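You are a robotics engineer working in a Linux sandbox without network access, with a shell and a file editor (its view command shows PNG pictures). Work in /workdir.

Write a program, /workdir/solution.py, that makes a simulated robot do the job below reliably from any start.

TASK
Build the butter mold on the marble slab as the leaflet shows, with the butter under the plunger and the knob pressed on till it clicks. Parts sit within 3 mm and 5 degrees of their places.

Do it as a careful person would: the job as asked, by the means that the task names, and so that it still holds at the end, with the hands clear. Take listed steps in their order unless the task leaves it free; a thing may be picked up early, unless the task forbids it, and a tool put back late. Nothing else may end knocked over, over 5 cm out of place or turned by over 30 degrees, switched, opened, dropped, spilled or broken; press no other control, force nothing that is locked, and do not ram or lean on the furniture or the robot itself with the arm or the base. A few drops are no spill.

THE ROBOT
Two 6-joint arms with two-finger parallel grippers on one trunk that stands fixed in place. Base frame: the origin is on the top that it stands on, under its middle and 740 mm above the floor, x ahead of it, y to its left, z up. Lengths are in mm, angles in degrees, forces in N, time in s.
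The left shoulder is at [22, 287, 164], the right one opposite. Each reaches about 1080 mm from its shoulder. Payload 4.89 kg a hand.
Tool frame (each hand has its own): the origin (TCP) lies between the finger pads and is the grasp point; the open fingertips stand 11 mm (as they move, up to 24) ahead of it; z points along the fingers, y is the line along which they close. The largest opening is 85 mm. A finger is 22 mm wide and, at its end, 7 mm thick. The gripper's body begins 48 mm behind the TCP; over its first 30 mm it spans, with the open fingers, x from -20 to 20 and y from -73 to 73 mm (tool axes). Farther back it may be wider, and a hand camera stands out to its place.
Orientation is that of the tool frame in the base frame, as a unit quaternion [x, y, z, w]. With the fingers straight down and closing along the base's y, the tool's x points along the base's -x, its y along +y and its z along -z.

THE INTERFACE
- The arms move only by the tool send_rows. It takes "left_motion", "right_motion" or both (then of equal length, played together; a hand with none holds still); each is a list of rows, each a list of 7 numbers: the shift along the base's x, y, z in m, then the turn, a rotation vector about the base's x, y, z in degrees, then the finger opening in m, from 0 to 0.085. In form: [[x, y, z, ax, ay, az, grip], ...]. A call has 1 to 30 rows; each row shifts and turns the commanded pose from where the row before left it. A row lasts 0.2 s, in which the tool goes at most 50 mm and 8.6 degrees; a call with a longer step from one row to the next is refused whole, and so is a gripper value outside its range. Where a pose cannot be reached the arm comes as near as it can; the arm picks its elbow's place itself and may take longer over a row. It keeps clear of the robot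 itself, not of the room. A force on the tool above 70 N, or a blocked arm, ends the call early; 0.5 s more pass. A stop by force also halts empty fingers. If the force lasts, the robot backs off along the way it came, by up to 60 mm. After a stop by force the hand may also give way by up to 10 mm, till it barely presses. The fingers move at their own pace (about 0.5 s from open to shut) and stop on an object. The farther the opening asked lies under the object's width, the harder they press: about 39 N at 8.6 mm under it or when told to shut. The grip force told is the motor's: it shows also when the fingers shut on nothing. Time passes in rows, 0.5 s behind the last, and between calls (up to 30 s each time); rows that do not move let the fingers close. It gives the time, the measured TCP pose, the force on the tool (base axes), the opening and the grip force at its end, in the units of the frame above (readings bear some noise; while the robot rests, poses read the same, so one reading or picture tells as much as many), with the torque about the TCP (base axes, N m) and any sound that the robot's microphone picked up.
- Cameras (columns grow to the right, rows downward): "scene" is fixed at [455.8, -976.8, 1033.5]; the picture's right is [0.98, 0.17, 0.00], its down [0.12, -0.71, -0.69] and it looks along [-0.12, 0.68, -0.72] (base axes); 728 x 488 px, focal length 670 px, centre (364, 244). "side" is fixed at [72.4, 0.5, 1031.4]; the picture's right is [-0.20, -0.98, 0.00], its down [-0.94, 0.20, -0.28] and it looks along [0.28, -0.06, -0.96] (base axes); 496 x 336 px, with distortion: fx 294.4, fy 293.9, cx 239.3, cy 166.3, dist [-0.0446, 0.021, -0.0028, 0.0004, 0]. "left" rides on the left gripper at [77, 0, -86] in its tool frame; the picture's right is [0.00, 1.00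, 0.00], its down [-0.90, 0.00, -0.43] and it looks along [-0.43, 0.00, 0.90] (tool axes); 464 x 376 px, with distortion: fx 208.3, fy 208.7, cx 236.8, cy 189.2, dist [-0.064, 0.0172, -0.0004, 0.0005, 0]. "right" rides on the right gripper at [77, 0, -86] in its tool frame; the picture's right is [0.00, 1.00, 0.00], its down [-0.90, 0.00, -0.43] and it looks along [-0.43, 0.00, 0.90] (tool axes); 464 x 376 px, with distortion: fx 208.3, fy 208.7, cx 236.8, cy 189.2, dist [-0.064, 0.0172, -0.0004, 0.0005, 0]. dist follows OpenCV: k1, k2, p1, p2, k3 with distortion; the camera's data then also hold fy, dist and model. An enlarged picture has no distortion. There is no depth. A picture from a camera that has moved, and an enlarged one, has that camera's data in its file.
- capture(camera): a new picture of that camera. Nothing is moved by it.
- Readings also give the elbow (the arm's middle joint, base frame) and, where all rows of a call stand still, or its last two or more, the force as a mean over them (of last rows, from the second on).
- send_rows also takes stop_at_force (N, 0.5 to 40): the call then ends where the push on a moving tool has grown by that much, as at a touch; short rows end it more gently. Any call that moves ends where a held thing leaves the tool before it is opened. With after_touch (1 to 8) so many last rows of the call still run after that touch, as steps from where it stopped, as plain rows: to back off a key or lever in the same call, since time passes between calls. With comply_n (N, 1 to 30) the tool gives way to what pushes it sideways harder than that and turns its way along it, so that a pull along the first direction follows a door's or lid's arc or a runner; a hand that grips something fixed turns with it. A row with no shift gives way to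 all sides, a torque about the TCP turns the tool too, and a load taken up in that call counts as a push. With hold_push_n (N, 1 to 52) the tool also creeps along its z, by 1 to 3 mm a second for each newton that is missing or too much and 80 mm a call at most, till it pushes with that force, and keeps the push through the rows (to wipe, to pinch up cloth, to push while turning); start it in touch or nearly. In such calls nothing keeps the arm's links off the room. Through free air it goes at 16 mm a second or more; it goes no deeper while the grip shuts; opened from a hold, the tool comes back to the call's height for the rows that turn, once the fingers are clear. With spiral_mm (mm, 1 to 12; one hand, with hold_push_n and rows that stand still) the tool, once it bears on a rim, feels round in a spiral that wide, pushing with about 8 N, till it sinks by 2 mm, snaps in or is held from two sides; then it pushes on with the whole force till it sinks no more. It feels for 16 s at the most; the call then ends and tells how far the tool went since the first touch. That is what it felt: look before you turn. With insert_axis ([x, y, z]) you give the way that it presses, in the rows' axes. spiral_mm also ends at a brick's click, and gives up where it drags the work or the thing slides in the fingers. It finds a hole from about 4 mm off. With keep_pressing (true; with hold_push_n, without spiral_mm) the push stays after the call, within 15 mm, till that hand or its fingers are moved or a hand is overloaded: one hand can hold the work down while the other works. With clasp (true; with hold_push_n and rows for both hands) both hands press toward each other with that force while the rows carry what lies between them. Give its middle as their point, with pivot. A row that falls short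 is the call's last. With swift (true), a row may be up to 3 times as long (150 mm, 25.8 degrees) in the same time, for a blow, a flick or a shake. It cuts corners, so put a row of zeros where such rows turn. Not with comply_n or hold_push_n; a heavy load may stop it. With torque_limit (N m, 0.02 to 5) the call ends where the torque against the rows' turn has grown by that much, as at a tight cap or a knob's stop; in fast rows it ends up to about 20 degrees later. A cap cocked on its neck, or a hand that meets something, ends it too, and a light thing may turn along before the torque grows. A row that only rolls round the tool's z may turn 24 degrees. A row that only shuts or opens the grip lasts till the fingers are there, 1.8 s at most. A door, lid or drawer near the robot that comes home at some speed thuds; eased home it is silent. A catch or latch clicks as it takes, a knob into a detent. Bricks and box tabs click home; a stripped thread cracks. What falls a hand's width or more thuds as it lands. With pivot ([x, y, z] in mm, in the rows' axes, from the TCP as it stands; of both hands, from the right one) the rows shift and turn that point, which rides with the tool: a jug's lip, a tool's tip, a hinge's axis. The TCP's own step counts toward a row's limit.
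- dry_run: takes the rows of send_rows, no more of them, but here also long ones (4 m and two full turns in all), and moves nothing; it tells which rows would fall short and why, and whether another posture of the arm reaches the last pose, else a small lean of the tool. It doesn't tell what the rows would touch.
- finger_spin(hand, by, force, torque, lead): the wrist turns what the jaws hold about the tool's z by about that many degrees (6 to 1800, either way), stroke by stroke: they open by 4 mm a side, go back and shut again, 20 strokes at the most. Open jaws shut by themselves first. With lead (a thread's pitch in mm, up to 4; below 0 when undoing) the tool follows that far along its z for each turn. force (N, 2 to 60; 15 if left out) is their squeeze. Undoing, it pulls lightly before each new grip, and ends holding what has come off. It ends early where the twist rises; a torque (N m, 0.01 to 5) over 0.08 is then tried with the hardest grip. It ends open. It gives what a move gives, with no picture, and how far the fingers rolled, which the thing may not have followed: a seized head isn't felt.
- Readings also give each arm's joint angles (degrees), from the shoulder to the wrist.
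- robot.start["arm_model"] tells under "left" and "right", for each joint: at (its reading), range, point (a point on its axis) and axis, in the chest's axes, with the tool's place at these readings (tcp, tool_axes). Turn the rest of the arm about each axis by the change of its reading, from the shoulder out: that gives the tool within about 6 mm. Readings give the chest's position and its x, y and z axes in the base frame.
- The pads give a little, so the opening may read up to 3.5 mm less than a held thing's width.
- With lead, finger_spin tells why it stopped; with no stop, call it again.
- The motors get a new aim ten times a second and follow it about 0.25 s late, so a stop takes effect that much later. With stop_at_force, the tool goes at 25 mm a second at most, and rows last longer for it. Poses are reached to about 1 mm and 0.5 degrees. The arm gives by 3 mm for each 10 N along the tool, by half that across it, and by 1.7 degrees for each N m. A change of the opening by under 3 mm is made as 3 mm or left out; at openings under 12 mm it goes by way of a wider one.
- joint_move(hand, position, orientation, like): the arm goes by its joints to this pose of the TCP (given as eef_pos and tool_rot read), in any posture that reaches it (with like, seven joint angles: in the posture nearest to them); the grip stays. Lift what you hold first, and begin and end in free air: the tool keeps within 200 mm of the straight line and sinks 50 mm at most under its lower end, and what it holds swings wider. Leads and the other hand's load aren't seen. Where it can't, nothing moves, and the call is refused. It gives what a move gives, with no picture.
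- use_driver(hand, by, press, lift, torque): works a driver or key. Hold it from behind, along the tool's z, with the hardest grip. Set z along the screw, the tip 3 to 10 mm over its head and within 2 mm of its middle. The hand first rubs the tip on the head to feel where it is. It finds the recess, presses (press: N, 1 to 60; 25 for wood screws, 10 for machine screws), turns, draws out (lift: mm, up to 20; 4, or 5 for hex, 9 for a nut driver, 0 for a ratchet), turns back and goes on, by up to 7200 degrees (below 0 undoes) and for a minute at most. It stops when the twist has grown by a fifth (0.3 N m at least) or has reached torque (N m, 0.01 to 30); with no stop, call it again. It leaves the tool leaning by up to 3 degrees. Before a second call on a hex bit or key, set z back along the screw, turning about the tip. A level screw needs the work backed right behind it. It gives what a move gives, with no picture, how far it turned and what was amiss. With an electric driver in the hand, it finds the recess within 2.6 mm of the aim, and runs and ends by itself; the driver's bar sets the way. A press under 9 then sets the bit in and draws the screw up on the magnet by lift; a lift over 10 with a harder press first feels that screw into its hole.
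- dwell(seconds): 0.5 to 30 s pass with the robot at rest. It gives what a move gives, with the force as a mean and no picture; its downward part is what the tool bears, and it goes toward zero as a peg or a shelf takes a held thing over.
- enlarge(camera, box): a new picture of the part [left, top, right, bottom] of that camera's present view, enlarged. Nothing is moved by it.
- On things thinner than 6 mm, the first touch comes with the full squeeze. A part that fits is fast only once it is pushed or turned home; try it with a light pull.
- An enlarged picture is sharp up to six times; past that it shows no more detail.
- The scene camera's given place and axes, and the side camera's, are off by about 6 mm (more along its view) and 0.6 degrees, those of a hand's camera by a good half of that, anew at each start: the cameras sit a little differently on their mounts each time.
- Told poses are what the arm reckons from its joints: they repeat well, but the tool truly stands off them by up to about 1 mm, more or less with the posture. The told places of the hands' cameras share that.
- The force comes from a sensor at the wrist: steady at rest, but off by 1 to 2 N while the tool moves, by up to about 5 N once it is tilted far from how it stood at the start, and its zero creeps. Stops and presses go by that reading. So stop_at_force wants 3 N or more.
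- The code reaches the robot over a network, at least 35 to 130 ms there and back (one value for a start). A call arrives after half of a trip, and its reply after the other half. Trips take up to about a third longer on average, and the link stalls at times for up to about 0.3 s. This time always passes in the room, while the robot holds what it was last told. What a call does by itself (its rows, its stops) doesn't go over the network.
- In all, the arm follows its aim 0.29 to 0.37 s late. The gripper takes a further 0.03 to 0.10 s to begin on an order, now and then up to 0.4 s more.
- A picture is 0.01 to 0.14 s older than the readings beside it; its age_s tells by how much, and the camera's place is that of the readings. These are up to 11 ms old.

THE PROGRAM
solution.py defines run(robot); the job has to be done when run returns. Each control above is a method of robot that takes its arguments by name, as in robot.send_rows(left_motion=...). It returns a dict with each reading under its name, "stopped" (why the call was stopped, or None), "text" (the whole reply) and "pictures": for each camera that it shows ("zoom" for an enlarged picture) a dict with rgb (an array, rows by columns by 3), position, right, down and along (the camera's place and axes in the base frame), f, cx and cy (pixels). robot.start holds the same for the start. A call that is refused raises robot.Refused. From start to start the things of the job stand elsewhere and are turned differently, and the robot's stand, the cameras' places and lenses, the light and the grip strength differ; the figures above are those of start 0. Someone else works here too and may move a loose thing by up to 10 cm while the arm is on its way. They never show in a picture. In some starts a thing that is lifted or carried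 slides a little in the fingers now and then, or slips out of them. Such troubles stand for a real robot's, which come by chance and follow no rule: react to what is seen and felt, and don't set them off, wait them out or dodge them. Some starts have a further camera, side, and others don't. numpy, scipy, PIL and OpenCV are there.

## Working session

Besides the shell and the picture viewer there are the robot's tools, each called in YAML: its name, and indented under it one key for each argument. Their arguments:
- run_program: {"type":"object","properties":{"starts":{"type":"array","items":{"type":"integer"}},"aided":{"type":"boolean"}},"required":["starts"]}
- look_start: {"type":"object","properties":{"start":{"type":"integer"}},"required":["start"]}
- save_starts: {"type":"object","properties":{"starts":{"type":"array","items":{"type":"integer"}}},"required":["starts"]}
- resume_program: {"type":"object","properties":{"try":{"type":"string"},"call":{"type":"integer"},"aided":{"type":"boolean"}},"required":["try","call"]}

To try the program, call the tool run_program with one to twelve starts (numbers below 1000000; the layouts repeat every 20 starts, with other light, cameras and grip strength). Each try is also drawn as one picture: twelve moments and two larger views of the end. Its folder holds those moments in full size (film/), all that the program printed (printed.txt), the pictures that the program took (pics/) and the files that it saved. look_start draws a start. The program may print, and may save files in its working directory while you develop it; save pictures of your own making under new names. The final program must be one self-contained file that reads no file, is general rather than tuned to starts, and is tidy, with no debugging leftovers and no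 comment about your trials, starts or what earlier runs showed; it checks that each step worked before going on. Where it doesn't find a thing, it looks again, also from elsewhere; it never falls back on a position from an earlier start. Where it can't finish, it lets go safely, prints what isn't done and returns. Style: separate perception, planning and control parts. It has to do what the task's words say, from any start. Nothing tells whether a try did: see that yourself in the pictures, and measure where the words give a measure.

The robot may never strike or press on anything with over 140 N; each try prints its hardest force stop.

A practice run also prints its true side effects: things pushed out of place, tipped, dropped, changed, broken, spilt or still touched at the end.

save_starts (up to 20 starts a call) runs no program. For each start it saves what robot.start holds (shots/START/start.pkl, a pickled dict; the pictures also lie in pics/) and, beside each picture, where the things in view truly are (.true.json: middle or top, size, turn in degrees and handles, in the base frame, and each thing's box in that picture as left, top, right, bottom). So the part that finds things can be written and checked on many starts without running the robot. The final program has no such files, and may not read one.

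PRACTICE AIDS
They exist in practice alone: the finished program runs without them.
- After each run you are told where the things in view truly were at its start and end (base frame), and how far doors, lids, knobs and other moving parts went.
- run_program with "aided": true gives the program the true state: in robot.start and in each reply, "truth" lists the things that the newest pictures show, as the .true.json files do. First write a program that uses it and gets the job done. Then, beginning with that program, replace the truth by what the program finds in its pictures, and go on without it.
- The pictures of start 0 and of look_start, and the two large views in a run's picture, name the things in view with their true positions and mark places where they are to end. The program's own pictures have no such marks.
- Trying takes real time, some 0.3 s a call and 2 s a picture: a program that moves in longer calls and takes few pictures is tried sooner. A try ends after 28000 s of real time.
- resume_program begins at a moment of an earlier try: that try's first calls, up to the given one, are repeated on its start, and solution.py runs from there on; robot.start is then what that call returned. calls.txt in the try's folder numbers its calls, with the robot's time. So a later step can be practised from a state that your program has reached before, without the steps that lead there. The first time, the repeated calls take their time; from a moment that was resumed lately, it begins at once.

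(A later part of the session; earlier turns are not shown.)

run_program:
  starts: [5000,5121,5242,5363,5484,5505,5626,5747,5868,5989,6010,6131]

```text
start 5000: the program ran to its end; ended at 931 s after 398 calls; force stops 0; side effects: none; picture: runs/058_start5000/film.png
truly, at the start (base frame, mm): marble slab middle [317.0, -57.0, 14.0], turned -92.0 degrees; long mold board middle [437.0, 214.0, 38.0], turned -93.0 degrees; short mold board middle [383.0, 217.0, 42.0], turned -93.0 degrees; long mold board middle [329.0, 220.0, 38.0], turned -93.0 degrees; short mold board middle [275.0, 223.0, 42.0], turned -93.0 degrees; cold butter block middle [420.0, -265.0, 23.0], turned 19.0 degrees; butter plunger middle [449.0, -412.0, 39.0], turned 28.0 degrees; mold yoke middle [208.0, -354.0, 13.0], turned 122.0 degrees; plunger knob middle [322.0, -252.0, 26.0], turned -88.0 degrees; notebook middle [581.0, -550.0, 7.0], turned -86.0 degrees; butter mold leaflet middle [597.0, -40.0, 133.0], turned -90.0 degrees; green rack board middle [356.0, 219.0, 10.0], turned -93.0 degrees; ball of twine middle [626.0, 510.0, 35.0], turned -160.0 degrees; green parts board middle [326.0, -297.0, 9.0], turned -88.0 degrees
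truly, at the end (base frame, mm): marble slab middle [317.0, -57.0, 14.0], turned -92.0 degrees; long mold board middle [286.0, -57.0, 50.0], turned -92.0 degrees; short mold board middle [319.0, -8.0, 62.0], turned -2.0 degrees; long mold board middle [350.0, -59.0, 50.0], turned -92.0 degrees; short mold board middle [316.0, -108.0, 62.0], turned -2.0 degrees; cold butter block middle [317.0, -58.0, 43.0], turned 88.0 degrees; butter plunger middle [319.0, -57.0, 92.0], turned 88.0 degrees; mold yoke middle [318.0, -58.0, 86.0], turned -92.0 degrees; plunger knob middle [319.0, -57.0, 133.0], turned -59.0 degrees; green parts board middle [326.0, -297.0, 9.0], turned -88.0 degrees; green rack board middle [356.0, 219.0, 10.0], turned -93.0 degrees; butter mold leaflet middle [597.0, -40.0, 133.0], turned -90.0 degrees
[200   423] Trying again: the butter has slid in the fingers.
[207   442] Trying again: the butter has slid in the fingers.
[214   462] Trying again: the butter has slid in the fingers.
[221   485] Trying again: the butter has slid in the fingers.
[227   513] Trying again: the part had to be laid down again.
[250   568] Trying again: the butter has slid in the fingers.
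[258   594] Trying again: the butter has slid in the fingers.
[398   931] The butter mold is built.
[398   931] END built 8

start 5121: the program ran to its end; ended at 797 s after 370 calls; force stops 0; side effects: none; picture: runs/058_start5121/film.png
truly, at the start (base frame, mm): marble slab middle [281.0, 60.0, 14.0], turned -97.0 degrees; long mold board middle [379.0, 349.0, 38.0], turned -84.0 degrees; short mold board middle [326.0, 344.0, 42.0], turned -84.0 degrees; long mold board middle [272.0, 338.0, 38.0], turned -84.0 degrees; short mold board middle [218.0, 333.0, 42.0], turned -84.0 degrees; cold butter block middle [345.0, -165.0, 23.0], turned -179.0 degrees; butter plunger middle [393.0, -273.0, 40.0], turned -7.0 degrees; mold yoke middle [184.0, -288.0, 14.0], turned 160.0 degrees; plunger knob middle [356.0, -89.0, 26.0], turned 151.0 degrees; butter mold leaflet middle [536.0, 93.0, 133.0], turned -90.0 degrees; green rack board middle [299.0, 341.0, 10.0], turned -84.0 degrees; ball of twine middle [576.0, 610.0, 35.0], turned -160.0 degrees
truly, at the end (base frame, mm): marble slab middle [281.0, 60.0, 14.0], turned -97.0 degrees; long mold board middle [250.0, 64.0, 50.0], turned 84.0 degrees; short mold board middle [287.0, 110.0, 62.0], turned 174.0 degrees; long mold board middle [313.0, 57.0, 50.0], turned 84.0 degrees; short mold board middle [276.0, 11.0, 62.0], turned -6.0 degrees; cold butter block middle [281.0, 61.0, 43.0], turned -97.0 degrees; butter plunger middle [283.0, 61.0, 92.0], turned 84.0 degrees; mold yoke middle [282.0, 61.0, 86.0], turned 84.0 degrees; plunger knob middle [283.0, 61.0, 133.0], turned 173.0 degrees; green rack board middle [299.0, 341.0, 10.0], turned -84.0 degrees; green parts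 board middle [266.0, -188.0, 9.0], turned -90.0 degrees; butter mold leaflet middle [536.0, 93.0, 133.0], turned -90.0 degrees
[370   797] The butter mold is built.
[370   797] END built 8

start 5242: the program ran to its end; ended at 777 s after 365 calls; force stops 0; side effects: none; picture: runs/058_start5242/film.png
truly, at the start (base frame, mm): marble slab middle [255.0, 94.0, 14.0], turned -89.0 degrees; long mold board middle [365.0, 310.0, 38.0], turned -96.0 degrees; short mold board middle [312.0, 315.0, 42.0], turned -96.0 degrees; long mold board middle [258.0, 321.0, 38.0], turned -96.0 degrees; short mold board middle [204.0, 326.0, 42.0], turned -96.0 degrees; cold butter block middle [343.0, -204.0, 23.0], turned -17.0 degrees; butter plunger middle [299.0, -295.0, 41.0], turned 103.0 degrees; mold yoke middle [173.0, -149.0, 24.0], turned 90.0 degrees; plunger knob middle [261.0, -143.0, 26.0], turned -154.0 degrees; butter mold leaflet middle [539.0, 111.0, 133.0], turned -87.0 degrees; ball of twine middle [576.0, 610.0, 35.0], turned -160.0 degrees; green rack board middle [285.0, 318.0, 10.0], turned -96.0 degrees; green parts board middle [267.0, -172.0, 9.0], turned -100.0 degrees
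truly, at the end (base frame, mm): marble slab middle [255.0, 94.0, 14.0], turned -89.0 degrees; long mold board middle [224.0, 93.0, 50.0], turned 91.0 degrees; short mold board middle [254.0, 143.0, 62.0], turned -179.0 degrees; long mold board middle [287.0, 94.0, 50.0], turned 91.0 degrees; short mold board middle [257.0, 43.0, 62.0], turned 1.0 degrees; cold butter block middle [256.0, 93.0, 43.0], turned 91.0 degrees; butter plunger middle [256.0, 93.0, 92.0], turned 91.0 degrees; mold yoke middle [256.0, 93.0, 86.0], turned 91.0 degrees; plunger knob middle [256.0, 93.0, 133.0], turned -122.0 degrees; green rack board middle [289.0, 318.0, 10.0], turned -96.0 degrees; green parts board middle [267.0, -172.0, 9.0], turned -100.0 degrees; butter mold leaflet middle [539.0, 111.0, 133.0], turned -87.0 degrees
[121   213] gone ['short board'] # 39
[199   392] gone ['short board'] # 56
[365   777] The butter mold is built.
[365   777] END built 8

start 5363: the program ran to its end; ended at 721 s after 319 calls; force stops 0; side effects: none; picture: runs/058_start5363/film.png
truly, at the start (base frame, mm): marble slab middle [315.0, 25.0, 14.0], turned -78.0 degrees; long mold board middle [417.0, 270.0, 38.0], turned -101.0 degrees; short mold board middle [364.0, 280.0, 42.0], turned -101.0 degrees; long mold board middle [311.0, 290.0, 38.0], turned -101.0 degrees; short mold board middle [258.0, 300.0, 42.0], turned -101.0 degrees; cold butter block middle [392.0, -166.0, 23.0], turned -78.0 degrees; butter plunger middle [365.0, -339.0, 42.0], turned 140.0 degrees; mold yoke middle [204.0, -284.0, 16.0], turned -33.0 degrees; plunger knob middle [234.0, -145.0, 26.0], turned -14.0 degrees; butter mold leaflet middle [591.0, -28.0, 133.0], turned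 -90.0 degrees; green rack board middle [337.0, 285.0, 10.0], turned -101.0 degrees; green parts board middle [335.0, -234.0, 9.0], turned -78.0 degrees; ball of twine middle [626.0, 560.0, 35.0], turned -160.0 degrees; notebook middle [581.0, -500.0, 7.0], turned -86.0 degrees
truly, at the end (base frame, mm): marble slab middle [315.0, 25.0, 14.0], turned -78.0 degrees; long mold board middle [283.0, 18.0, 50.0], turned 102.0 degrees; short mold board middle [304.0, 73.0, 62.0], turned -168.0 degrees; long mold board middle [346.0, 31.0, 50.0], turned 103.0 degrees; short mold board middle [325.0, -25.0, 62.0], turned -168.0 degrees; cold butter block middle [315.0, 26.0, 43.0], turned -77.0 degrees; butter plunger middle [315.0, 24.0, 92.0], turned -78.0 degrees; mold yoke middle [315.0, 25.0, 86.0], turned -77.0 degrees; plunger knob middle [315.0, 24.0, 133.0], turned -3.0 degrees; green parts board middle [335.0, -234.0, 9.0], turned -78.0 degrees; green rack board middle [338.0, 285.0, 10.0], turned -101.0 degrees; butter mold leaflet middle [591.0, -28.0, 133.0], turned -90.0 degrees
[319   721] The butter mold is built.
[319   721] END built 8

start 5484: the program ran to its end; ended at 750 s after 360 calls; force stops 0; side effects: none; picture: runs/058_start5484/film.png
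truly, at the start (base frame, mm): marble slab middle [259.0, 60.0, 14.0], turned -94.0 degrees; long mold board middle [368.0, 332.0, 38.0], turned -92.0 degrees; short mold board middle [314.0, 334.0, 42.0], turned -92.0 degrees; long mold board middle [260.0, 335.0, 38.0], turned -92.0 degrees; short mold board middle [206.0, 337.0, 42.0], turned -92.0 degrees; cold butter block middle [359.0, -193.0, 23.0], turned 56.0 degrees; butter plunger middle [393.0, -291.0, 42.0], turned -2.0 degrees; mold yoke middle [195.0, -170.0, 22.0], turned -13.0 degrees; plunger knob middle [257.0, -69.0, 17.0], turned -41.0 degrees; butter mold leaflet middle [545.0, 30.0, 133.0], turned -86.0 degrees; ball of twine middle [576.0, 610.0, 35.0], turned -160.0 degrees; green rack board middle [287.0, 334.0, 10.0], turned -92.0 degrees; green parts board middle [303.0, -194.0, 9.0], turned -88.0 degrees
truly, at the end (base frame, mm): marble slab middle [259.0, 60.0, 14.0], turned -94.0 degrees; long mold board middle [227.0, 62.0, 50.0], turned 86.0 degrees; short mold board middle [263.0, 109.0, 62.0], turned 176.0 degrees; long mold board middle [291.0, 57.0, 50.0], turned 86.0 degrees; short mold board middle [255.0, 10.0, 62.0], turned -5.0 degrees; cold butter block middle [257.0, 60.0, 43.0], turned 85.0 degrees; butter plunger middle [259.0, 59.0, 92.0], turned 85.0 degrees; mold yoke middle [259.0, 59.0, 86.0], turned -94.0 degrees; plunger knob middle [259.0, 59.0, 133.0], turned -121.0 degrees; green rack board middle [288.0, 334.0, 10.0], turned -92.0 degrees; green parts board middle [303.0, -194.0, 9.0], turned -88.0 degrees
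[168   323] gone ['short board'] # 45
[230   455] Trying again: the butter has slid in the fingers.
[237   475] Trying again: the butter has slid in the fingers.
[360   750] The butter mold is built.
[360   750] END built 8

start 5505: the program ran to its end; ended at 752 s after 323 calls; force stops 0; side effects: none; picture: runs/058_start5505/film.png
truly, at the start (base frame, mm): marble slab middle [325.0, 61.0, 14.0], turned -83.0 degrees; long mold board middle [430.0, 337.0, 38.0], turned -92.0 degrees; short mold board middle [376.0, 339.0, 42.0], turned -92.0 degrees; long mold board middle [322.0, 340.0, 38.0], turned -92.0 degrees; short mold board middle [268.0, 341.0, 42.0], turned -92.0 degrees; cold butter block middle [427.0, -167.0, 23.0], turned -39.0 degrees; butter plunger middle [442.0, -292.0, 42.0], turned 77.0 degrees; mold yoke middle [240.0, -273.0, 14.0], turned -74.0 degrees; plunger knob middle [294.0, -120.0, 26.0], turned 36.0 degrees; butter mold leaflet middle [595.0, 65.0, 133.0], turned -89.0 degrees; ball of twine middle [626.0, 610.0, 35.0], turned -160.0 degrees; green parts board middle [346.0, -195.0, 9.0], turned -90.0 degrees; green rack board middle [349.0, 339.0, 10.0], turned -92.0 degrees; notebook middle [581.0, -450.0, 7.0], turned -86.0 degrees
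truly, at the end (base frame, mm): marble slab middle [325.0, 61.0, 14.0], turned -83.0 degrees; long mold board middle [294.0, 57.0, 50.0], turned 97.0 degrees; short mold board middle [320.0, 111.0, 62.0], turned -173.0 degrees; long mold board middle [357.0, 65.0, 50.0], turned 97.0 degrees; short mold board middle [332.0, 11.0, 62.0], turned -173.0 degrees; cold butter block middle [327.0, 62.0, 43.0], turned 98.0 degrees; butter plunger middle [325.0, 60.0, 92.0], turned 97.0 degrees; mold yoke middle [326.0, 61.0, 86.0], turned -83.0 degrees; plunger knob middle [325.0, 60.0, 133.0], turned 58.0 degrees; green rack board middle [350.0, 339.0, 10.0], turned -92.0 degrees; green parts board middle [346.0, -195.0, 9.0], turned -90.0 degrees
[323   752] The butter mold is built.
[323   752] END built 8

start 5626: the program ran to its end; ended at 744 s after 334 calls; force stops 0; side effects: none; picture: runs/058_start5626/film.png
truly, at the start (base frame, mm): marble slab middle [287.0, 89.0, 14.0], turned -85.0 degrees; long mold board middle [360.0, 310.0, 38.0], turned -92.0 degrees; short mold board middle [306.0, 312.0, 42.0], turned -92.0 degrees; long mold board middle [252.0, 313.0, 38.0], turned -92.0 degrees; short mold board middle [198.0, 315.0, 42.0], turned -92.0 degrees; cold butter block middle [366.0, -145.0, 23.0], turned 121.0 degrees; butter plunger middle [282.0, -315.0, 42.0], turned -105.0 degrees; mold yoke middle [120.0, -161.0, 6.0], turned -121.0 degrees; plunger knob middle [276.0, -169.0, 26.0], turned -101.0 degrees; butter mold leaflet middle [538.0, 80.0, 133.0], turned -90.0 degrees; ball of twine middle [576.0, 610.0, 35.0], turned -160.0 degrees; green parts board middle [269.0, -214.0, 9.0], turned -101.0 degrees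; notebook middle [531.0, -450.0, 7.0], turned -86.0 degrees; green rack board middle [279.0, 313.0, 10.0], turned -92.0 degrees
truly, at the end (base frame, mm): marble slab middle [287.0, 89.0, 14.0], turned -85.0 degrees; long mold board middle [256.0, 86.0, 50.0], turned 95.0 degrees; short mold board middle [284.0, 138.0, 62.0], turned -176.0 degrees; long mold board middle [320.0, 91.0, 50.0], turned 95.0 degrees; short mold board middle [292.0, 39.0, 62.0], turned 4.0 degrees; cold butter block middle [289.0, 90.0, 43.0], turned -83.0 degrees; butter plunger middle [288.0, 89.0, 92.0], turned -85.0 degrees; mold yoke middle [288.0, 89.0, 86.0], turned -85.0 degrees; plunger knob middle [288.0, 89.0, 133.0], turned -82.0 degrees; green rack board middle [279.0, 313.0, 10.0], turned -91.0 degrees; green parts board middle [269.0, -214.0, 9.0], turned -101.0 degrees; butter mold leaflet middle [538.0, 80.0, 133.0], turned -90.0 degrees
[334   744] The butter mold is built.
[334   744] END built 8

start 5747: the program ran to its end; ended at 770 s after 347 calls; force stops 0; side effects: none; picture: runs/058_start5747/film.png
truly, at the start (base frame, mm): marble slab middle [256.0, 18.0, 14.0], turned -108.0 degrees; long mold board middle [391.0, 289.0, 38.0], turned -90.0 degrees; short mold board middle [337.0, 290.0, 42.0], turned -90.0 degrees; long mold board middle [283.0, 290.0, 38.0], turned -90.0 degrees; short mold board middle [229.0, 290.0, 42.0], turned -90.0 degrees; cold butter block middle [398.0, -152.0, 23.0], turned 100.0 degrees; butter plunger middle [321.0, -339.0, 42.0], turned -92.0 degrees; mold yoke middle [138.0, -242.0, 6.0], turned 71.0 degrees; plunger knob middle [288.0, -229.0, 26.0], turned -101.0 degrees; butter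 mold leaflet middle [554.0, 27.0, 133.0], turned -91.0 degrees; green rack board middle [310.0, 290.0, 10.0], turned -90.0 degrees; ball of twine middle [576.0, 560.0, 35.0], turned -160.0 degrees; green parts board middle [296.0, -245.0, 9.0], turned -90.0 degrees; notebook middle [531.0, -500.0, 7.0], turned -86.0 degrees
truly, at the end (base frame, mm): marble slab middle [256.0, 18.0, 14.0], turned -108.0 degrees; long mold board middle [226.0, 28.0, 50.0], turned 72.0 degrees; short mold board middle [272.0, 66.0, 62.0], turned 162.0 degrees; long mold board middle [287.0, 8.0, 50.0], turned 72.0 degrees; short mold board middle [241.0, -30.0, 62.0], turned -18.0 degrees; cold butter block middle [256.0, 17.0, 43.0], turned 71.0 degrees; butter plunger middle [258.0, 19.0, 92.0], turned -108.0 degrees; mold yoke middle [258.0, 18.0, 86.0], turned 72.0 degrees; plunger knob middle [258.0, 19.0, 133.0], turned -60.0 degrees; green parts board middle [296.0, -245.0, 9.0], turned -90.0 degrees; green rack board middle [307.0, 290.0, 10.0], turned -91.0 degrees
[347   770] The butter mold is built.
[347   770] END built 8

start 5868: the program ran to its end; ended at 839 s after 372 calls; force stops 0; side effects: none; picture: runs/058_start5868/film.png
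truly, at the start (base frame, mm): marble slab middle [270.0, 83.0, 14.0], turned -95.0 degrees; long mold board middle [377.0, 319.0, 38.0], turned -98.0 degrees; short mold board middle [324.0, 327.0, 42.0], turned -98.0 degrees; long mold board middle [270.0, 334.0, 38.0], turned -98.0 degrees; short mold board middle [217.0, 342.0, 42.0], turned -98.0 degrees; cold butter block middle [262.0, -102.0, 22.0], turned 178.0 degrees; butter plunger middle [314.0, -278.0, 42.0], turned 134.0 degrees; mold yoke middle [121.0, -236.0, 10.0], turned -118.0 degrees; plunger knob middle [271.0, -173.0, 26.0], turned -84.0 degrees; butter mold leaflet middle [548.0, 86.0, 133.0], turned -93.0 degrees; green rack board middle [297.0, 331.0, 10.0], turned -98.0 degrees; ball of twine middle [576.0, 610.0, 35.0], turned -160.0 degrees
truly, at the end (base frame, mm): marble slab middle [270.0, 83.0, 14.0], turned -95.0 degrees; long mold board middle [238.0, 85.0, 50.0], turned 85.0 degrees; short mold board middle [275.0, 132.0, 62.0], turned 175.0 degrees; long mold board middle [302.0, 79.0, 50.0], turned 85.0 degrees; short mold board middle [266.0, 32.0, 62.0], turned -5.0 degrees; cold butter block middle [270.0, 82.0, 43.0], turned -97.0 degrees; butter plunger middle [271.0, 83.0, 92.0], turned -95.0 degrees; mold yoke middle [271.0, 82.0, 86.0], turned -95.0 degrees; plunger knob middle [271.0, 83.0, 133.0], turned -60.0 degrees; green rack board middle [294.0, 331.0, 10.0], turned -98.0 degrees; green parts board middle [278.0, -217.0, 9.0], turned -84.0 degrees; butter mold leaflet middle [548.0, 86.0, 133.0], turned -93.0 degrees
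[292   660] Trying again: the fingers met something on the way to the yoke.
[295   665] gone ['yoke'] # 74
[372   839] The butter mold is built.
[372   839] END built 8

start 5989: the program ran to its end; ended at 700 s after 313 calls; force stops 0; side effects: none; picture: runs/058_start5989/film.png
truly, at the start (base frame, mm): marble slab middle [321.0, 119.0, 14.0], turned -84.0 degrees; long mold board middle [407.0, 395.0, 38.0], turned -78.0 degrees; short mold board middle [355.0, 383.0, 42.0], turned -78.0 degrees; long mold board middle [302.0, 372.0, 38.0], turned -78.0 degrees; short mold board middle [249.0, 360.0, 42.0], turned -78.0 degrees; cold butter block middle [371.0, -106.0, 23.0], turned -81.0 degrees; butter plunger middle [389.0, -261.0, 42.0], turned -83.0 degrees; mold yoke middle [242.0, -242.0, 14.0], turned 15.0 degrees; plunger knob middle [299.0, -104.0, 26.0], turned 55.0 degrees; butter mold leaflet middle [599.0, 90.0, 133.0], turned -90.0 degrees; green rack board middle [328.0, 378.0, 10.0], turned -78.0 degrees; green parts board middle [311.0, -172.0, 9.0], turned -81.0 degrees; notebook middle [581.0, -400.0, 7.0], turned -86.0 degrees
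truly, at the end (base frame, mm): marble slab middle [321.0, 119.0, 14.0], turned -84.0 degrees; long mold board middle [289.0, 116.0, 50.0], turned 96.0 degrees; short mold board middle [316.0, 168.0, 62.0], turned -174.0 degrees; long mold board middle [353.0, 122.0, 50.0], turned 96.0 degrees; short mold board middle [326.0, 69.0, 62.0], turned 6.0 degrees; cold butter block middle [321.0, 119.0, 43.0], turned -82.0 degrees; butter plunger middle [321.0, 119.0, 92.0], turned -84.0 degrees; mold yoke middle [322.0, 119.0, 86.0], turned 96.0 degrees; plunger knob middle [321.0, 119.0, 133.0], turned 70.0 degrees; green rack board middle [327.0, 377.0, 10.0], turned -78.0 degrees; green parts board middle [311.0, -172.0, 9.0], turned -81.0 degrees
[313   700] The butter mold is built.
[313   700] END built 8

start 6010: the program ran to its end; ended at 830 s after 381 calls; force stops 0; side effects: none; picture: runs/058_start6010/film.png
truly, at the start (base frame, mm): marble slab middle [246.0, 17.0, 14.0], turned -97.0 degrees; long mold board middle [322.0, 264.0, 38.0], turned -84.0 degrees; short mold board middle [269.0, 258.0, 42.0], turned -84.0 degrees; long mold board middle [215.0, 252.0, 38.0], turned -84.0 degrees; short mold board middle [161.0, 246.0, 42.0], turned -84.0 degrees; cold butter block middle [282.0, -189.0, 23.0], turned -128.0 degrees; butter plunger middle [359.0, -357.0, 42.0], turned 172.0 degrees; mold yoke middle [96.0, -281.0, 15.0], turned 180.0 degrees; plunger knob middle [143.0, -128.0, 18.0], turned 124.0 degrees; butter mold leaflet middle [505.0, 9.0, 133.0], turned -91.0 degrees; green rack board middle [242.0, 255.0, 10.0], turned -84.0 degrees; green parts board middle [261.0, -264.0, 9.0], turned -94.0 degrees
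truly, at the end (base frame, mm): marble slab middle [246.0, 17.0, 14.0], turned -97.0 degrees; long mold board middle [214.0, 21.0, 50.0], turned -97.0 degrees; short mold board middle [252.0, 66.0, 62.0], turned -8.0 degrees; long mold board middle [277.0, 12.0, 50.0], turned -97.0 degrees; short mold board middle [239.0, -33.0, 62.0], turned -8.0 degrees; cold butter block middle [245.0, 16.0, 43.0], turned -99.0 degrees; butter plunger middle [246.0, 17.0, 92.0], turned -97.0 degrees; mold yoke middle [246.0, 16.0, 86.0], turned -97.0 degrees; plunger knob middle [246.0, 17.0, 133.0], turned 99.0 degrees; green parts board middle [261.0, -264.0, 9.0], turned -94.0 degrees; green rack board middle [242.0, 255.0, 10.0], turned -84.0 degrees; butter mold leaflet middle [505.0, 9.0, 133.0], turned -91.0 degrees
[124   219] Trying again: the long board has slid in the fingers.
[332   733] Trying again: the right hand was stopped on its way.
[332   733] Trying again: the knob slipped out of the fingers.
[381   830] The butter mold is built.
[381   830] END built 8

start 6131: the program ran to its end; ended at 788 s after 357 calls; force stops 0; side effects: none; picture: runs/058_start6131/film.png
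truly, at the start (base frame, mm): marble slab middle [342.0, 41.0, 14.0], turned -87.0 degrees; long mold board middle [441.0, 314.0, 38.0], turned -87.0 degrees; short mold board middle [387.0, 312.0, 42.0], turned -87.0 degrees; long mold board middle [333.0, 309.0, 38.0], turned -87.0 degrees; short mold board middle [279.0, 306.0, 42.0], turned -87.0 degrees; cold butter block middle [430.0, -231.0, 23.0], turned -171.0 degrees; butter plunger middle [421.0, -370.0, 40.0], turned -126.0 degrees; mold yoke middle [171.0, -230.0, 6.0], turned -48.0 degrees; plunger knob middle [339.0, -118.0, 18.0], turned -71.0 degrees; butter mold leaflet middle [603.0, -27.0, 133.0], turned -91.0 degrees; ball of twine middle [626.0, 560.0, 35.0], turned -160.0 degrees; green rack board middle [360.0, 310.0, 10.0], turned -87.0 degrees; green parts board middle [346.0, -245.0, 9.0], turned -90.0 degrees; notebook middle [581.0, -500.0, 7.0], turned -86.0 degrees
truly, at the end (base frame, mm): marble slab middle [342.0, 41.0, 14.0], turned -87.0 degrees; long mold board middle [310.0, 39.0, 50.0], turned 93.0 degrees; short mold board middle [339.0, 90.0, 62.0], turned -177.0 degrees; long mold board middle [374.0, 42.0, 50.0], turned 93.0 degrees; short mold board middle [345.0, -10.0, 62.0], turned -177.0 degrees; cold butter block middle [342.0, 40.0, 43.0], turned -87.0 degrees; butter plunger middle [342.0, 41.0, 92.0], turned -87.0 degrees; mold yoke middle [342.0, 40.0, 86.0], turned -87.0 degrees; plunger knob middle [342.0, 41.0, 133.0], turned -56.0 degrees; green parts board middle [346.0, -245.0, 9.0], turned -90.0 degrees; green rack board middle [359.0, 310.0, 10.0], turned -87.0 degrees
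[304   664] Trying again: the knob has moved.
[315   693] Trying again: the knob has moved.
[357   788] The butter mold is built.
[357   788] END built 8
```

```bash
cd /workdir && ls && wc -l src/*.py && cat build.sh && grep -n -i -E "again|slid|laid|drop" runs/058_start5000/log.txt | head -50
```

```text
__pycache__
build.sh
dev
mont.py
pics
res.sh
runs
shots
solution.py
src
src_v1
src_v2
src_v3
src_v4
src_v5
src_v6
src_v7
start0
summ.py
    99 src/00_head.py
   441 src/10_models.py
   447 src/20_perception.py
   654 src/30_planning.py
   136 src/40_control.py
   572 src/50_job.py
  2349 total
#!/bin/bash
# usage: build.sh [extra files to append]
cd /workdir; cat src/[0-9]*.py "$@" > solution.py; python3 -m py_compile solution.py && wc -l solution.py
103:[200   423] Trying again: the butter has slid in the fingers.
106:[207   442] Trying again: the butter has slid in the fingers.
110:[214   462] Trying again: the butter has slid in the fingers.
114:[221   485] Trying again: the butter has slid in the fingers.
117:[227   513] Trying again: the part had to be laid down again.
127:[250   568] Trying again: the butter has slid in the fingers.
131:[258   594] Trying again: the butter has slid in the fingers.
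```

```bash
cd /workdir && cat src/50_job.py
```

```text
# ======================================================================================
# Job
# ======================================================================================

TRIES = 12
BUTTER_SQUEEZE = 5.5                    # about 8 N, which holds the butter and leaves no dent
PUSH_DEPTHS = (18, 25)
LOOKOUTS = {"right": [HOME["right"], shift(220, -200, 350) @ DOWN, shift(380, -120, 380) @ DOWN],
            "left": [HOME["left"], shift(260, 160, 380) @ DOWN, shift(380, 200, 380) @ DOWN]}

CALIBRATION_VIEWS = ((180, 30, 280), (70, 25, 240), (-70, 25, 260), (0, 5, 220))


class Mover:
    """Moves the hands, and what they hold, among the known things."""

    def __init__(self, arms, scene):
        self.arms, self.scene = arms, scene
        self.loads, self.holds = dict.fromkeys(HANDS), dict.fromkeys(HANDS, np.eye(4))

    @property
    def holder(self):
        return next((hand for hand in HANDS if self.loads[hand] is not None), None)

    def stance(self, hand):
        tool, load = self.arms.tool(hand), self.loads[hand]
        if load is not None:
            load.pose = tool @ self.holds[hand]
        return Stance(hand, tool, self.arms.gap(hand), load, self.holds[hand])

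    def space(self, hand, *later_stances):
        return Space(self.scene, self.stance(hand), [self.stance(OTHER[hand]), *later_stances])

    def withdraw(self, hand):
        """Takes the hand straight out into the open, if it is not there."""
        if not self.arms.in_usual_posture(hand):
            self.arms.swing_home(hand)
        space, tool = self.space(hand), self.arms.tool(hand)
        if not space.is_aloft(tool, PASSING_MARGIN):
            directions = (UP, -tool[:3, 2]) if self.loads[hand] else (-tool[:3, 2], UP)
            ends = (space.way_out(directions, 15, margin) for margin in (0, -12))
            self.arms.glide(hand, next((end for end in ends if end is not None), raised(tool, 50)))

    def go(self, hand, goal):
        if abs(untwist(inverse(goal) @ self.arms.tool(hand))).max() < 2:
            return
        self.withdraw(hand)
        legs = self.space(hand).route(goal)
        if legs is None:
            raise Trouble(f"there is no free way for the {hand} hand")
        self.arms.travel(hand, legs, 40 if self.loads[hand] is None else 25)

    def go_home(self):
        """Sends the empty hands home; a hand that is in the other's way goes first."""
        hands = [hand for hand in HANDS if self.loads[hand] is None]
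        for hand in hands:
            self.withdraw(hand)
        for hand in hands:
            if self.space(hand).route(HOME[hand]) is None:
                self.go(OTHER[hand], HOME[OTHER[hand]])
            self.go(hand, HOME[hand])
            self.arms.set_fingers(hand, WIDE_OPEN)

    def go_viewing(self, hand, target, options, watch=None, later_stances=()):
        legs = plan_view(self.space(hand, *later_stances), target, options, watch)
        if legs:
            self.arms.travel(hand, legs)
        return bool(legs)

    def leave_start(self):
        """Draws the hands back from the leaflet and the wall, then takes them home."""
        for hand in HANDS:
            tool = self.arms.tool(hand)
            self.arms.glide(hand, shift(min(0, 380 - tool[0, 3]), 0, 0) @ tool, 30)
        self.go_home()

    def confirm_held(self):
        hand = self.holder
        if hand and not self.arms.grips_something(hand):
            part, self.loads[hand] = self.loads[hand], None
            self.scene.lose(part)
            raise Trouble(f"the {part} slipped out of the fingers")


class Surveyor:
    """Looks with the hands' cameras to keep the scene known."""

    def __init__(self, mover, lenses):
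        self.mover, self.arms, self.scene, self.lenses = mover, mover.arms, mover.scene, lenses
        self.gains, self.mounts = {}, {hand: np.eye(4) for hand in HANDS}

    def look(self, hand, target=None, radius=None):
        """A view of all that the hand's camera sees, or of that radius around the target."""
        stance, lens = self.mover.stance(hand), self.lenses[hand]
        size = np.array(lens["rgb"].shape[1::-1])
        corner, extent = np.zeros(2), size
        if target is not None:
            local = apply(inverse(stance.tool @ CAMERA), target)
            focus = lens["f"] / max(local[2], 30)
            extent = size * np.clip(2 * radius * focus / size[1], 1 / 6, 1)
            middle = [lens["cx"], lens["cy"]] + focus * local[:2]
            corner = (middle - extent / 2).clip(0, size - extent)
        picture = self.arms.picture(hand, [*corner, *(corner + extent)])
        if hand not in self.gains:
            self.gains[hand] = white_balance(picture["rgb"])
        return View(picture, self.gains[hand], self.mounts[hand],
                    screens(stance, self.mover.stance(OTHER[hand])))

    def look_at(self, hand, thing, border=15):
        return self.look(hand, thing.centre, thing.shape.radius + border)

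    def lookouts(self, hands):
        """Takes the hands to one lookout after another, and gives the one that has arrived."""
        for index, hand in itertools.product(range(len(LOOKOUTS["left"])), hands):
            if index and not self.mover.space(hand).route(LOOKOUTS[hand][index]):
                self.mover.go_home()
            self.mover.go(hand, LOOKOUTS[hand][index])
            yield hand

    def spot(self, shape, hand, askew):
        """The best agreement and pose of the shape among the unexplained patches of its colour."""
        scene, wide, fixture = self.scene, self.look(hand), shape in (SLAB, TRAY, RACK)
        evidence = evidence_for(shape.colour, wide, scene.things, scene.wall)
        least = 0.2 * (shape.radius * wide.scale(wide.onto_level(wide.size / 2, 20))) ** 2
        found = [(0, None)]
        for pixel in blobs_in(evidence, least):
            supports = [0] if fixture else supports_under(scene, wide, pixel)
            rough = [guess for support in supports for score, guess in best_guesses(
                shape, poses_under(shape, wide, pixel, support, askew), [wide], [evidence], 8)
                if score > 0.25]
            if rough:
                trial = Thing(shape, rough[0])
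                near = self.look_at(hand, trial, 30)
                score = best_fit(trial, rough, [near], scene.things, LEVEL if fixture else GROUNDED)
                found.append((score * min(1, near.frames(trial.corners).mean() / 0.8), trial.pose))
        return best_of(found)

    def find(self, thing):
        """Looks for the thing all over the table; tells whether it was found."""
        self.scene.lose(thing)
        hands = HANDS if thing.shape in (TRAY, BUTTER, PLUNGER, YOKE, KNOB) else HANDS[::-1]
        score, place = 0, None
        for askew in (False, True) if thing.shape.grips else (False,):
            for hand in self.lookouts(hands):
                score, place = best_of([(score, place), self.spot(thing.shape, hand, askew)])
                if score > PLAIN:
                    break
            if score > SURE + 0.05:
                break
        if score > SEEN:
            self.scene.regain(thing, place)
        return score > SEEN

    def find_leaflet(self):
        for _ in self.lookouts(HANDS):
            leaflet = leaflet_in([self.look(hand) for hand in HANDS])
            if leaflet is not None:
                self.scene.wall = leaflet.pose[0, 3] + 175
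                self.scene.things += [leaflet, Thing(HANGINGS, shift(self.scene.wall, 0, 0))]
                return
        raise Trouble("the leaflet is not to be seen")

    def calibrate(self, hand):
        """Finds how the hand's camera sits on its mount, from several views of the slab."""
        slab = self.scene.slab
        if slab not in self.scene.things and not self.find(slab):
            raise Trouble("the slab is not to be seen")
        self.mover.go_home()
        views = [self.look_at(hand, slab)]
        for azimuth, slant, distance in CALIBRATION_VIEWS:
            options = [(abs(off) / 30, bearing(azimuth + off, slant), distance)
                       for off in (0, -30, 30)]
            if self.mover.go_viewing(hand, slab.centre, options):
                views.append(self.look_at(hand, slab))
        score, change = fit_mount(slab, views, self.scene.things)
        if len(views) < 3 or score < (SURE if self.scene.setbacks > 1 else PLAIN):
            self.scene.lose(slab)
            raise Trouble(f"the views of the {hand} camera do not agree")
        self.mounts[hand] = self.mounts[hand] @ change

    def survey(self):
        persist(self.scene, self.mover.leave_start)
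        persist(self.scene, self.find_leaflet)
        for hand in HANDS:
            persist(self.scene, self.calibrate, hand)
        persist(self.scene, self.mover.go_home)
        for shape in [step.shape for step in STEPS] + [RACK, TRAY]:
            persist(self.scene, self.find, Thing(shape))

    def review(self, shape):
        """From home, notices what has been moved; finds that again, and lost parts of the shape."""
        scene = self.scene
        sought = [thing for thing in scene.lost if thing.shape is shape]
        for hand in HANDS:
            loose = [thing for thing in scene.things
                     if thing.shape.colour and thing not in scene.mold]
            sought += gone_from(self.look(hand), loose, scene.things)
            for thing in sought:
                scene.lose(thing)
        for thing in sought:
            self.find(thing)
            self.mover.go_home()

    def two_views(self, part):
        """Views of the part from two sides, by the nearer hand."""
        hand = min(HANDS, key=lambda hand: length(HOME[hand][:3, 3] - part.centre))
        views = []
        self.mover.go_home()
        for _ in range(2):
            options = sides_to_inspect([view.eye - part.centre for view in views])
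            if self.mover.go_viewing(hand, part.centre, options, part.corners[::7] + 12 * UP):
                views.append(self.look_at(hand, part, 20))
        return views or [self.look_at(hand, part, 20)]

    def inspect(self, part):
        """Finds the exact pose of a loose part."""
        if locate(part, self.two_views(part), self.scene) < SURE:
            self.scene.lose(part)
            raise Trouble(f"the {part} does not lie where it was seen")

    def fit_with_mold(self, part, views, freedom):
        """Fits the part together with the mold, whose edges set the views right."""
        scene = self.scene
        fit({scene.slab: FIXED, **dict.fromkeys(scene.built, SNUG), part: freedom}, views,
            scene.things, FINE + (0.7,))

    def inspect_level(self, part):
        """Finds where a part lies on the floor of the mold."""
        scene, hand = self.scene, "right"
        self.mover.go_home()
        overhead = self.mover.go_viewing(hand, part.centre, [(0, UP, 190), (1, UP, 240)],
                                         part.corners[::7] + 30 * UP)
        view = self.look_at(hand, part, 25)
        self.fit_with_mold(part, [view], LEVEL)
        if overhead and length((part.centre - scene.slab.centre)[:2]) < 7:
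            middle = middle_between_walls(part, scene.slab.centre, view)
            part.pose = shift(*(middle - part.centre)) @ part.pose

    def confirm_unmoved(self, hand, part):
        expected = part.pose
        score = best_fit(part, [expected], [self.look_at(hand, part)], self.scene.things, GROUNDED)
        distance, degrees = part.deviation(expected)
        part.pose = expected
        if score < SEEN or distance > 5 or degrees > 8:
            raise Trouble(f"the {part} has moved")

    def inspect_mold(self, views=None):
        """Finds the slab's pose anew; the built parts go with it."""
        scene, slab, former = self.scene, self.scene.slab, self.scene.slab.pose
        if locate(slab, views or self.two_views(slab), scene) < SEEN:
            slab.pose = former
        for step, part in zip(STEPS, scene.built):
            part.pose = part.nearest(slab.pose @ step.place)

    def confirm_slab(self, hand):
        """Notices from the hand's view if the slab has been nudged or moved, and follows it."""
        scene, slab, former = self.scene, self.scene.slab, self.scene.slab.pose
        views = [self.look_at(hand, slab, 60)]
        staying = best_fit(slab, [former], views, scene.things, FIXED)
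        if staying > PLAIN or locate(slab, views, scene) < max(SEEN, staying + 0.15):
            slab.pose = former
            return
        self.inspect_mold(views + [self.look_at(OTHER[hand], slab, 60)])
        distance, degrees = slab.deviation(former)
        if distance > 5 or degrees > 2:
            self.inspect_mold()
            raise Trouble("the slab has been moved")

    def measure(self, part, target, guesses=(), freedom=FREE):
        """Fits the part and the mold to a view of each camera; gives the part's agreement."""
        scene, goal = self.scene, apply(target, part.shape.centre)
        radius = max(part.shape.radius + length(part.centre - goal) / 2 + 15, 65)
        middle, expected = (part.centre + goal) / 2, part.pose
        views = [self.look(hand, middle, radius) for hand in HANDS]
        if best_fit(part, [expected], views, scene.things, freedom) < PLAIN and guesses:
            best_fit(part, [expected, *guesses], views, scene.things, freedom)
        self.fit_with_mold(part, views, freedom)
        return agreement(part, views, scene.things)

    def measure_hold(self, hand, target):
        """Finds how the part truly sits in the fingers; if it has slid far, plans must change."""
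        self.mover.confirm_held()
        stance = self.mover.stance(hand)
        part = stance.load
        if self.measure(part, target, slid_poses(stance.tool, stance.hold)) < SEEN:
            raise Trouble(f"the {part} is not to be seen in the fingers")
        distance, degrees = part.deviation(stance.tool @ stance.hold)
        part.pose = Thing(part.shape, stance.tool @ stance.hold).nearest(part.pose)
        self.mover.holds[hand] = inverse(stance.tool) @ part.pose
        if distance > 6 or degrees > 7:
            raise Trouble(f"the {part} has slid in the fingers")


class Builder:
    """Carries out the leaflet's steps."""

    def __init__(self, robot):
        self.arms, self.scene = Arms(robot), Scene()
        self.mover = Mover(self.arms, self.scene)
        self.eyes = Surveyor(self.mover, robot.start["pictures"])
        self.puts_left = 0

    def choose(self, step):
        """The loose part for the step, with its pose known exactly."""
        self.eyes.review(step.shape)
        parts = self.scene.loose(step.shape)
        if not parts:
            raise Trouble(f"the {step.shape.name} is not to be seen")
        nearest = min(parts, key=lambda part: part.deviation(self.scene.seat(step))[0])
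        plan = None
        if len(parts) > 1 and nearest.deviation(self.scene.seat(step))[0] > 100:
            plan = plan_pick(self.scene, parts, seating(self.scene, step))
        part = plan[0].load if plan else nearest
        self.eyes.inspect(part)
        return part

    def grasp(self, stance, way):
        """From outside, moves the open fingers round the stance's load and closes them."""
        arms, hand, part = self.arms, stance.hand, stance.load
        if arms.feel(hand, part.pose @ inverse(stance.hold), 6, 4):
            arms.glide(hand, way.outside)
            raise Trouble(f"the fingers met something on the way to the {part}")
        arms.set_fingers(hand, stance.opening - (BUTTER_SQUEEZE if part.shape is BUTTER else 10))
        if not arms.grips_something(hand) or abs(arms.gap(hand) - stance.opening + 1) > 3.5:
            arms.set_fingers(hand, way.opening)
            arms.glide(hand, way.outside)
            raise Trouble(f"the fingers did not close on the {part}")
        self.mover.loads[hand], self.mover.holds[hand] = part, stance.hold

    def release(self, hand, way):
        """Opens the fingers and takes them away from the part."""
        self.arms.set_fingers(hand, way.opening)
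        self.mover.loads[hand] = None
        self.arms.glide(hand, way.outside @ inverse(way.tool) @ self.arms.tool(hand))

    def pick(self, stance, way):
        arms, mover, hand = self.arms, self.mover, stance.hand
        mover.go(way.other.hand, way.other.tool)
        arms.set_fingers(hand, way.opening)
        mover.go(hand, way.outside)
        self.eyes.confirm_unmoved(hand, stance.load)
        self.grasp(stance, way)
        arms.glide(hand, way.above, 10)
        mover.confirm_held()

    def hand_over(self, handover):
        arms, mover, taker = self.arms, self.mover, handover.taker
        giver = OTHER[taker.hand]
        mover.go(taker.hand, HOME[taker.hand])
        mover.go(giver, handover.giving.tool)
        arms.set_fingers(taker.hand, handover.taking.opening)
        mover.go(taker.hand, handover.taking.outside)
        self.eyes.measure_hold(giver, taker.tool @ taker.hold)
        self.grasp(taker, handover.taking)
        self.release(giver, handover.giving)
        mover.go_home()
        mover.confirm_held()

    def touch(self, hand, way):
        """Sets the fingertips down on a part's top."""
        arms = self.arms
        self.mover.go_home()
        arms.set_fingers(hand, way.opening)
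        self.mover.go(hand, way.outside)
        early = arms.feel(hand, raised(way.tool, 5), 4)
        if early or not arms.feel(hand, raised(way.tool, -7), 3, 1):
            raise Trouble("the part is not felt where it was seen")

    def drag(self, part, travels):
        """Slides the part under the fingertips by the first of the travels that a hand can make."""
        opening = 0 if part.shape in (PLUNGER, KNOB) else 20
        for travel in travels[:20]:
            plan = plan_touch(self.scene, part, opening, spread(50, 25), travel)
            if plan:
                break
        else:
            raise Trouble(f"no finger can get at the {part}")
        arms, (hand, way) = self.arms, plan
        self.touch(hand, way)
        start = raised(arms.tool(hand), -1.2)
        arms.glide(hand, start)
        arms.feel(hand, shift(*travel) @ start, 10, min(4, length(travel) / 4))
        part.pose = shift(*(arms.tool(hand) - start)[:2, 3], 0) @ part.pose
        arms.rise(hand, 8)
        self.mover.withdraw(hand)

    def post_observer(self, hand, goal, delivery):
        """Puts the other hand where its camera sees the held part and its place from the side."""
        stance, target, way = self.mover.stance(hand), delivery.target, delivery.way
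        shape = stance.load.shape
        self.mover.go_viewing(
            OTHER[hand], apply(target, shape.centre) + goal.entry / 2 * UP,
            sides_to_observe(way.tool[:3, 1]),
            apply(raised(target, goal.entry + 5), shape.corners[::5]),
            [replace(stance, tool=way.tool), replace(stance, tool=way.outside)])

    def align(self, hand, step, target):
        """Brings the part just over its place, watching it; gives that place as last seen."""
        arms, mover, part = self.arms, self.mover, self.mover.loads[hand]
        for _ in range(4):
            self.eyes.measure_hold(hand, target)
            target = part.nearest(self.scene.seat(step))
            over = raised(target, step.entry + 4)
            miss = steps_between(np.array([part.pose, over]))[0]
            tool = over @ inverse(mover.holds[hand])
            if max(length(miss[:2]), length(miss[3:])) > 3:
                arms.glide(hand, raised(tool, max(5, -miss[2])), 8)
            if arms.feel(hand, tool, 8, 5):
                mover.confirm_held()
                raise Trouble(f"the {part} met something over its place")
            if length(miss[:3]) < 2 and length(miss[3:]) < 1.5:
                break
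        return target

    def lower(self, hand, bottom, beyond):
        """Lowers the part to that height of the tool, or up to beyond it; tells whether it did."""
        arms = self.arms
        spirals = [functools.partial(arms.spiral, width=width) for width in (2, 3)]
        for remedy in (None, arms.ease_in, *spirals):
            if remedy:
                remedy(hand)
            arms.feel(hand, at_height(arms.aims[hand], bottom - beyond), 4, 1.5)
            self.mover.confirm_held()
            if arms.clicked or arms.tool(hand)[2, 3] - bottom < 2.5:
                return True
        return False

    def put(self, step, goal, delivery):
        """Seats the held part."""
        arms, mover, hand = self.arms, self.mover, self.mover.holder
        part = mover.loads[hand]
        mover.go(hand, delivery.way.above)
        self.post_observer(hand, goal, delivery)
        self.eyes.confirm_slab(OTHER[hand])
        target = self.align(hand, step, delivery.target)
        over, bottom = arms.tool(hand), goal.release(target, mover.stance(hand)).tool
        if not self.lower(hand, bottom[2, 3], 0 if goal.brim else 2):
            arms.feel(hand, at_height(arms.aims[hand], over[2, 3] + 10), 15)
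            raise Trouble(f"the {part} does not go down into its place")
        self.release(hand, delivery.way)
        part.pose = target
        if self.eyes.measure(part, target, freedom=LEVEL if goal.brim else FREE) < SEEN:
            self.scene.lose(part)
            raise Trouble(f"the {part} is not to be seen where it was let go")

    def centre(self, step, part):
        """Slides the butter, which has play between the boards, to the middle of the mold."""
        for _ in range(3):
            self.eyes.inspect_level(part)
            target = part.nearest(self.scene.slab.pose @ step.place)
            travel = (apply(target, part.shape.centre) - part.centre) * [1, 1, 0]
            if not 1.3 < length(travel) < 7:
                return
            self.drag(part, [travel])

    def let_go(self):
        """Lays the held part down by feel, on a free spot if there is a way to one."""
        arms, mover, scene, hand = self.arms, self.mover, self.scene, self.mover.holder
        stance = mover.stance(hand)
        part = stance.load
        goals = (parking(scene, part, rest) for rest in part.shape.rests)
        plan = next(filter(None, (plan_placing(scene, stance, goal) for goal in goals)), None)
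        if plan:
            with contextlib.suppress(Trouble):
                mover.go(hand, plan.way.above)
        arms.feel(hand, at_height(arms.tool(hand), 0), 5)
        arms.set_fingers(hand, arms.gap(hand) + 20)
        mover.loads[hand] = None
        mover.withdraw(hand)
        scene.lose(part)

    def sits(self, step, part, leeway=3):
        distance, degrees = part.deviation(self.scene.slab.pose @ step.place)
        return distance < leeway and degrees < 5

    def replan(self, goal):
        """A new delivery for a part that is still held; failing that, lays the part down."""
        mover, self.puts_left = self.mover, self.puts_left - 1
        plans = (plan_delivery(self.scene, mover.stance(mover.holder), goal, handovers)
                 for handovers in range(3 if self.puts_left > 0 else 0))
        delivery = next(filter(None, plans), None)
        if delivery is None:
            self.let_go()
            raise Trouble("the part had to be laid down again")
        return delivery

    def fetch(self, part, goal):
        """Takes the part up and gives its delivery; a hemmed-in one is slid into the clear."""
        plan = plan_pick(self.scene, [part], goal)
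        if plan is None:
            self.drag(part, drags_into_the_clear(self.scene, part))
            raise Trouble(f"the {part} had to be slid into the clear")
        stance, way, delivery = plan
        self.puts_left, self.arms.clicked = 4, False
        self.pick(stance, way)
        return delivery

    def advance(self, step):
        """Brings a part for the step into its place."""
        mover, goal = self.mover, seating(self.scene, step)
        mover.confirm_held()
        mover.go_home()
        part = mover.loads[mover.holder] if mover.holder else self.choose(step)
        if mover.holder or not self.sits(step, part, 7 if goal.brim else 3):
            delivery = self.replan(goal) if mover.holder else self.fetch(part, goal)
            for handover in delivery.handovers:
                self.hand_over(handover)
            self.put(step, goal, delivery)
        if goal.brim:
            self.centre(step, part)
        if not self.sits(step, part):
            self.eyes.inspect_mold()
            raise Trouble(f"the {part} is not in its place yet")
        self.scene.built.append(part)

    def press_knob(self):
        """Presses the knob on with shut fingertips, briskly: butter flows under a lasting load."""
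        arms, scene = self.arms, self.scene
        for depth in PUSH_DEPTHS:
            if arms.clicked:
                return
            self.mover.go_home()
            self.eyes.measure(scene.built[-1], scene.seat(STEPS[-1]))
            plan = plan_touch(scene, scene.built[-1], 0, (0,))
            if plan is None:
                raise Trouble("no hand can press on the knob")
            hand, way = plan
            self.touch(hand, way)
            arms.push(hand, depth)
            arms.rise(hand, 25)
        if not arms.clicked:
            raise Trouble("the knob has not clicked")

    def build(self):
        self.eyes.survey()
        for step in STEPS[len(self.scene.built):]:
            persist(self.scene, self.advance, step)
        persist(self.scene, self.press_knob)

    def stand_clear(self):
        if self.mover.holder:
            self.let_go()
        self.mover.go_home()

    def shortcomings(self):
        """What is not done, in words."""
        missing = [f"the {step.name} is not in its place"
                   for step, part in itertools.zip_longest(STEPS, self.scene.built)
                   if part is None or not self.sits(step, part)]
        return missing + ([] if self.arms.clicked else ["the knob is not pressed on"])


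def persist(scene, action, *arguments):
    """Does the action, trying again after trouble."""
    for scene.setbacks in range(TRIES):
        try:
            return action(*arguments)
        except Trouble as trouble:
            print(f"Trying again: {trouble}.")
    raise Trouble("the same step went wrong too often")


def run(robot):
    builder = Builder(robot)
    for action in (builder.build, functools.partial(persist, builder.scene, builder.stand_clear)):
        try:
            action()
        except Trouble as trouble:
            print(f"Stopped: {trouble}.")
    shortcomings = builder.shortcomings()
    print(f"Not done: {'; '.join(shortcomings)}." if shortcomings else "The butter mold is built.")
```

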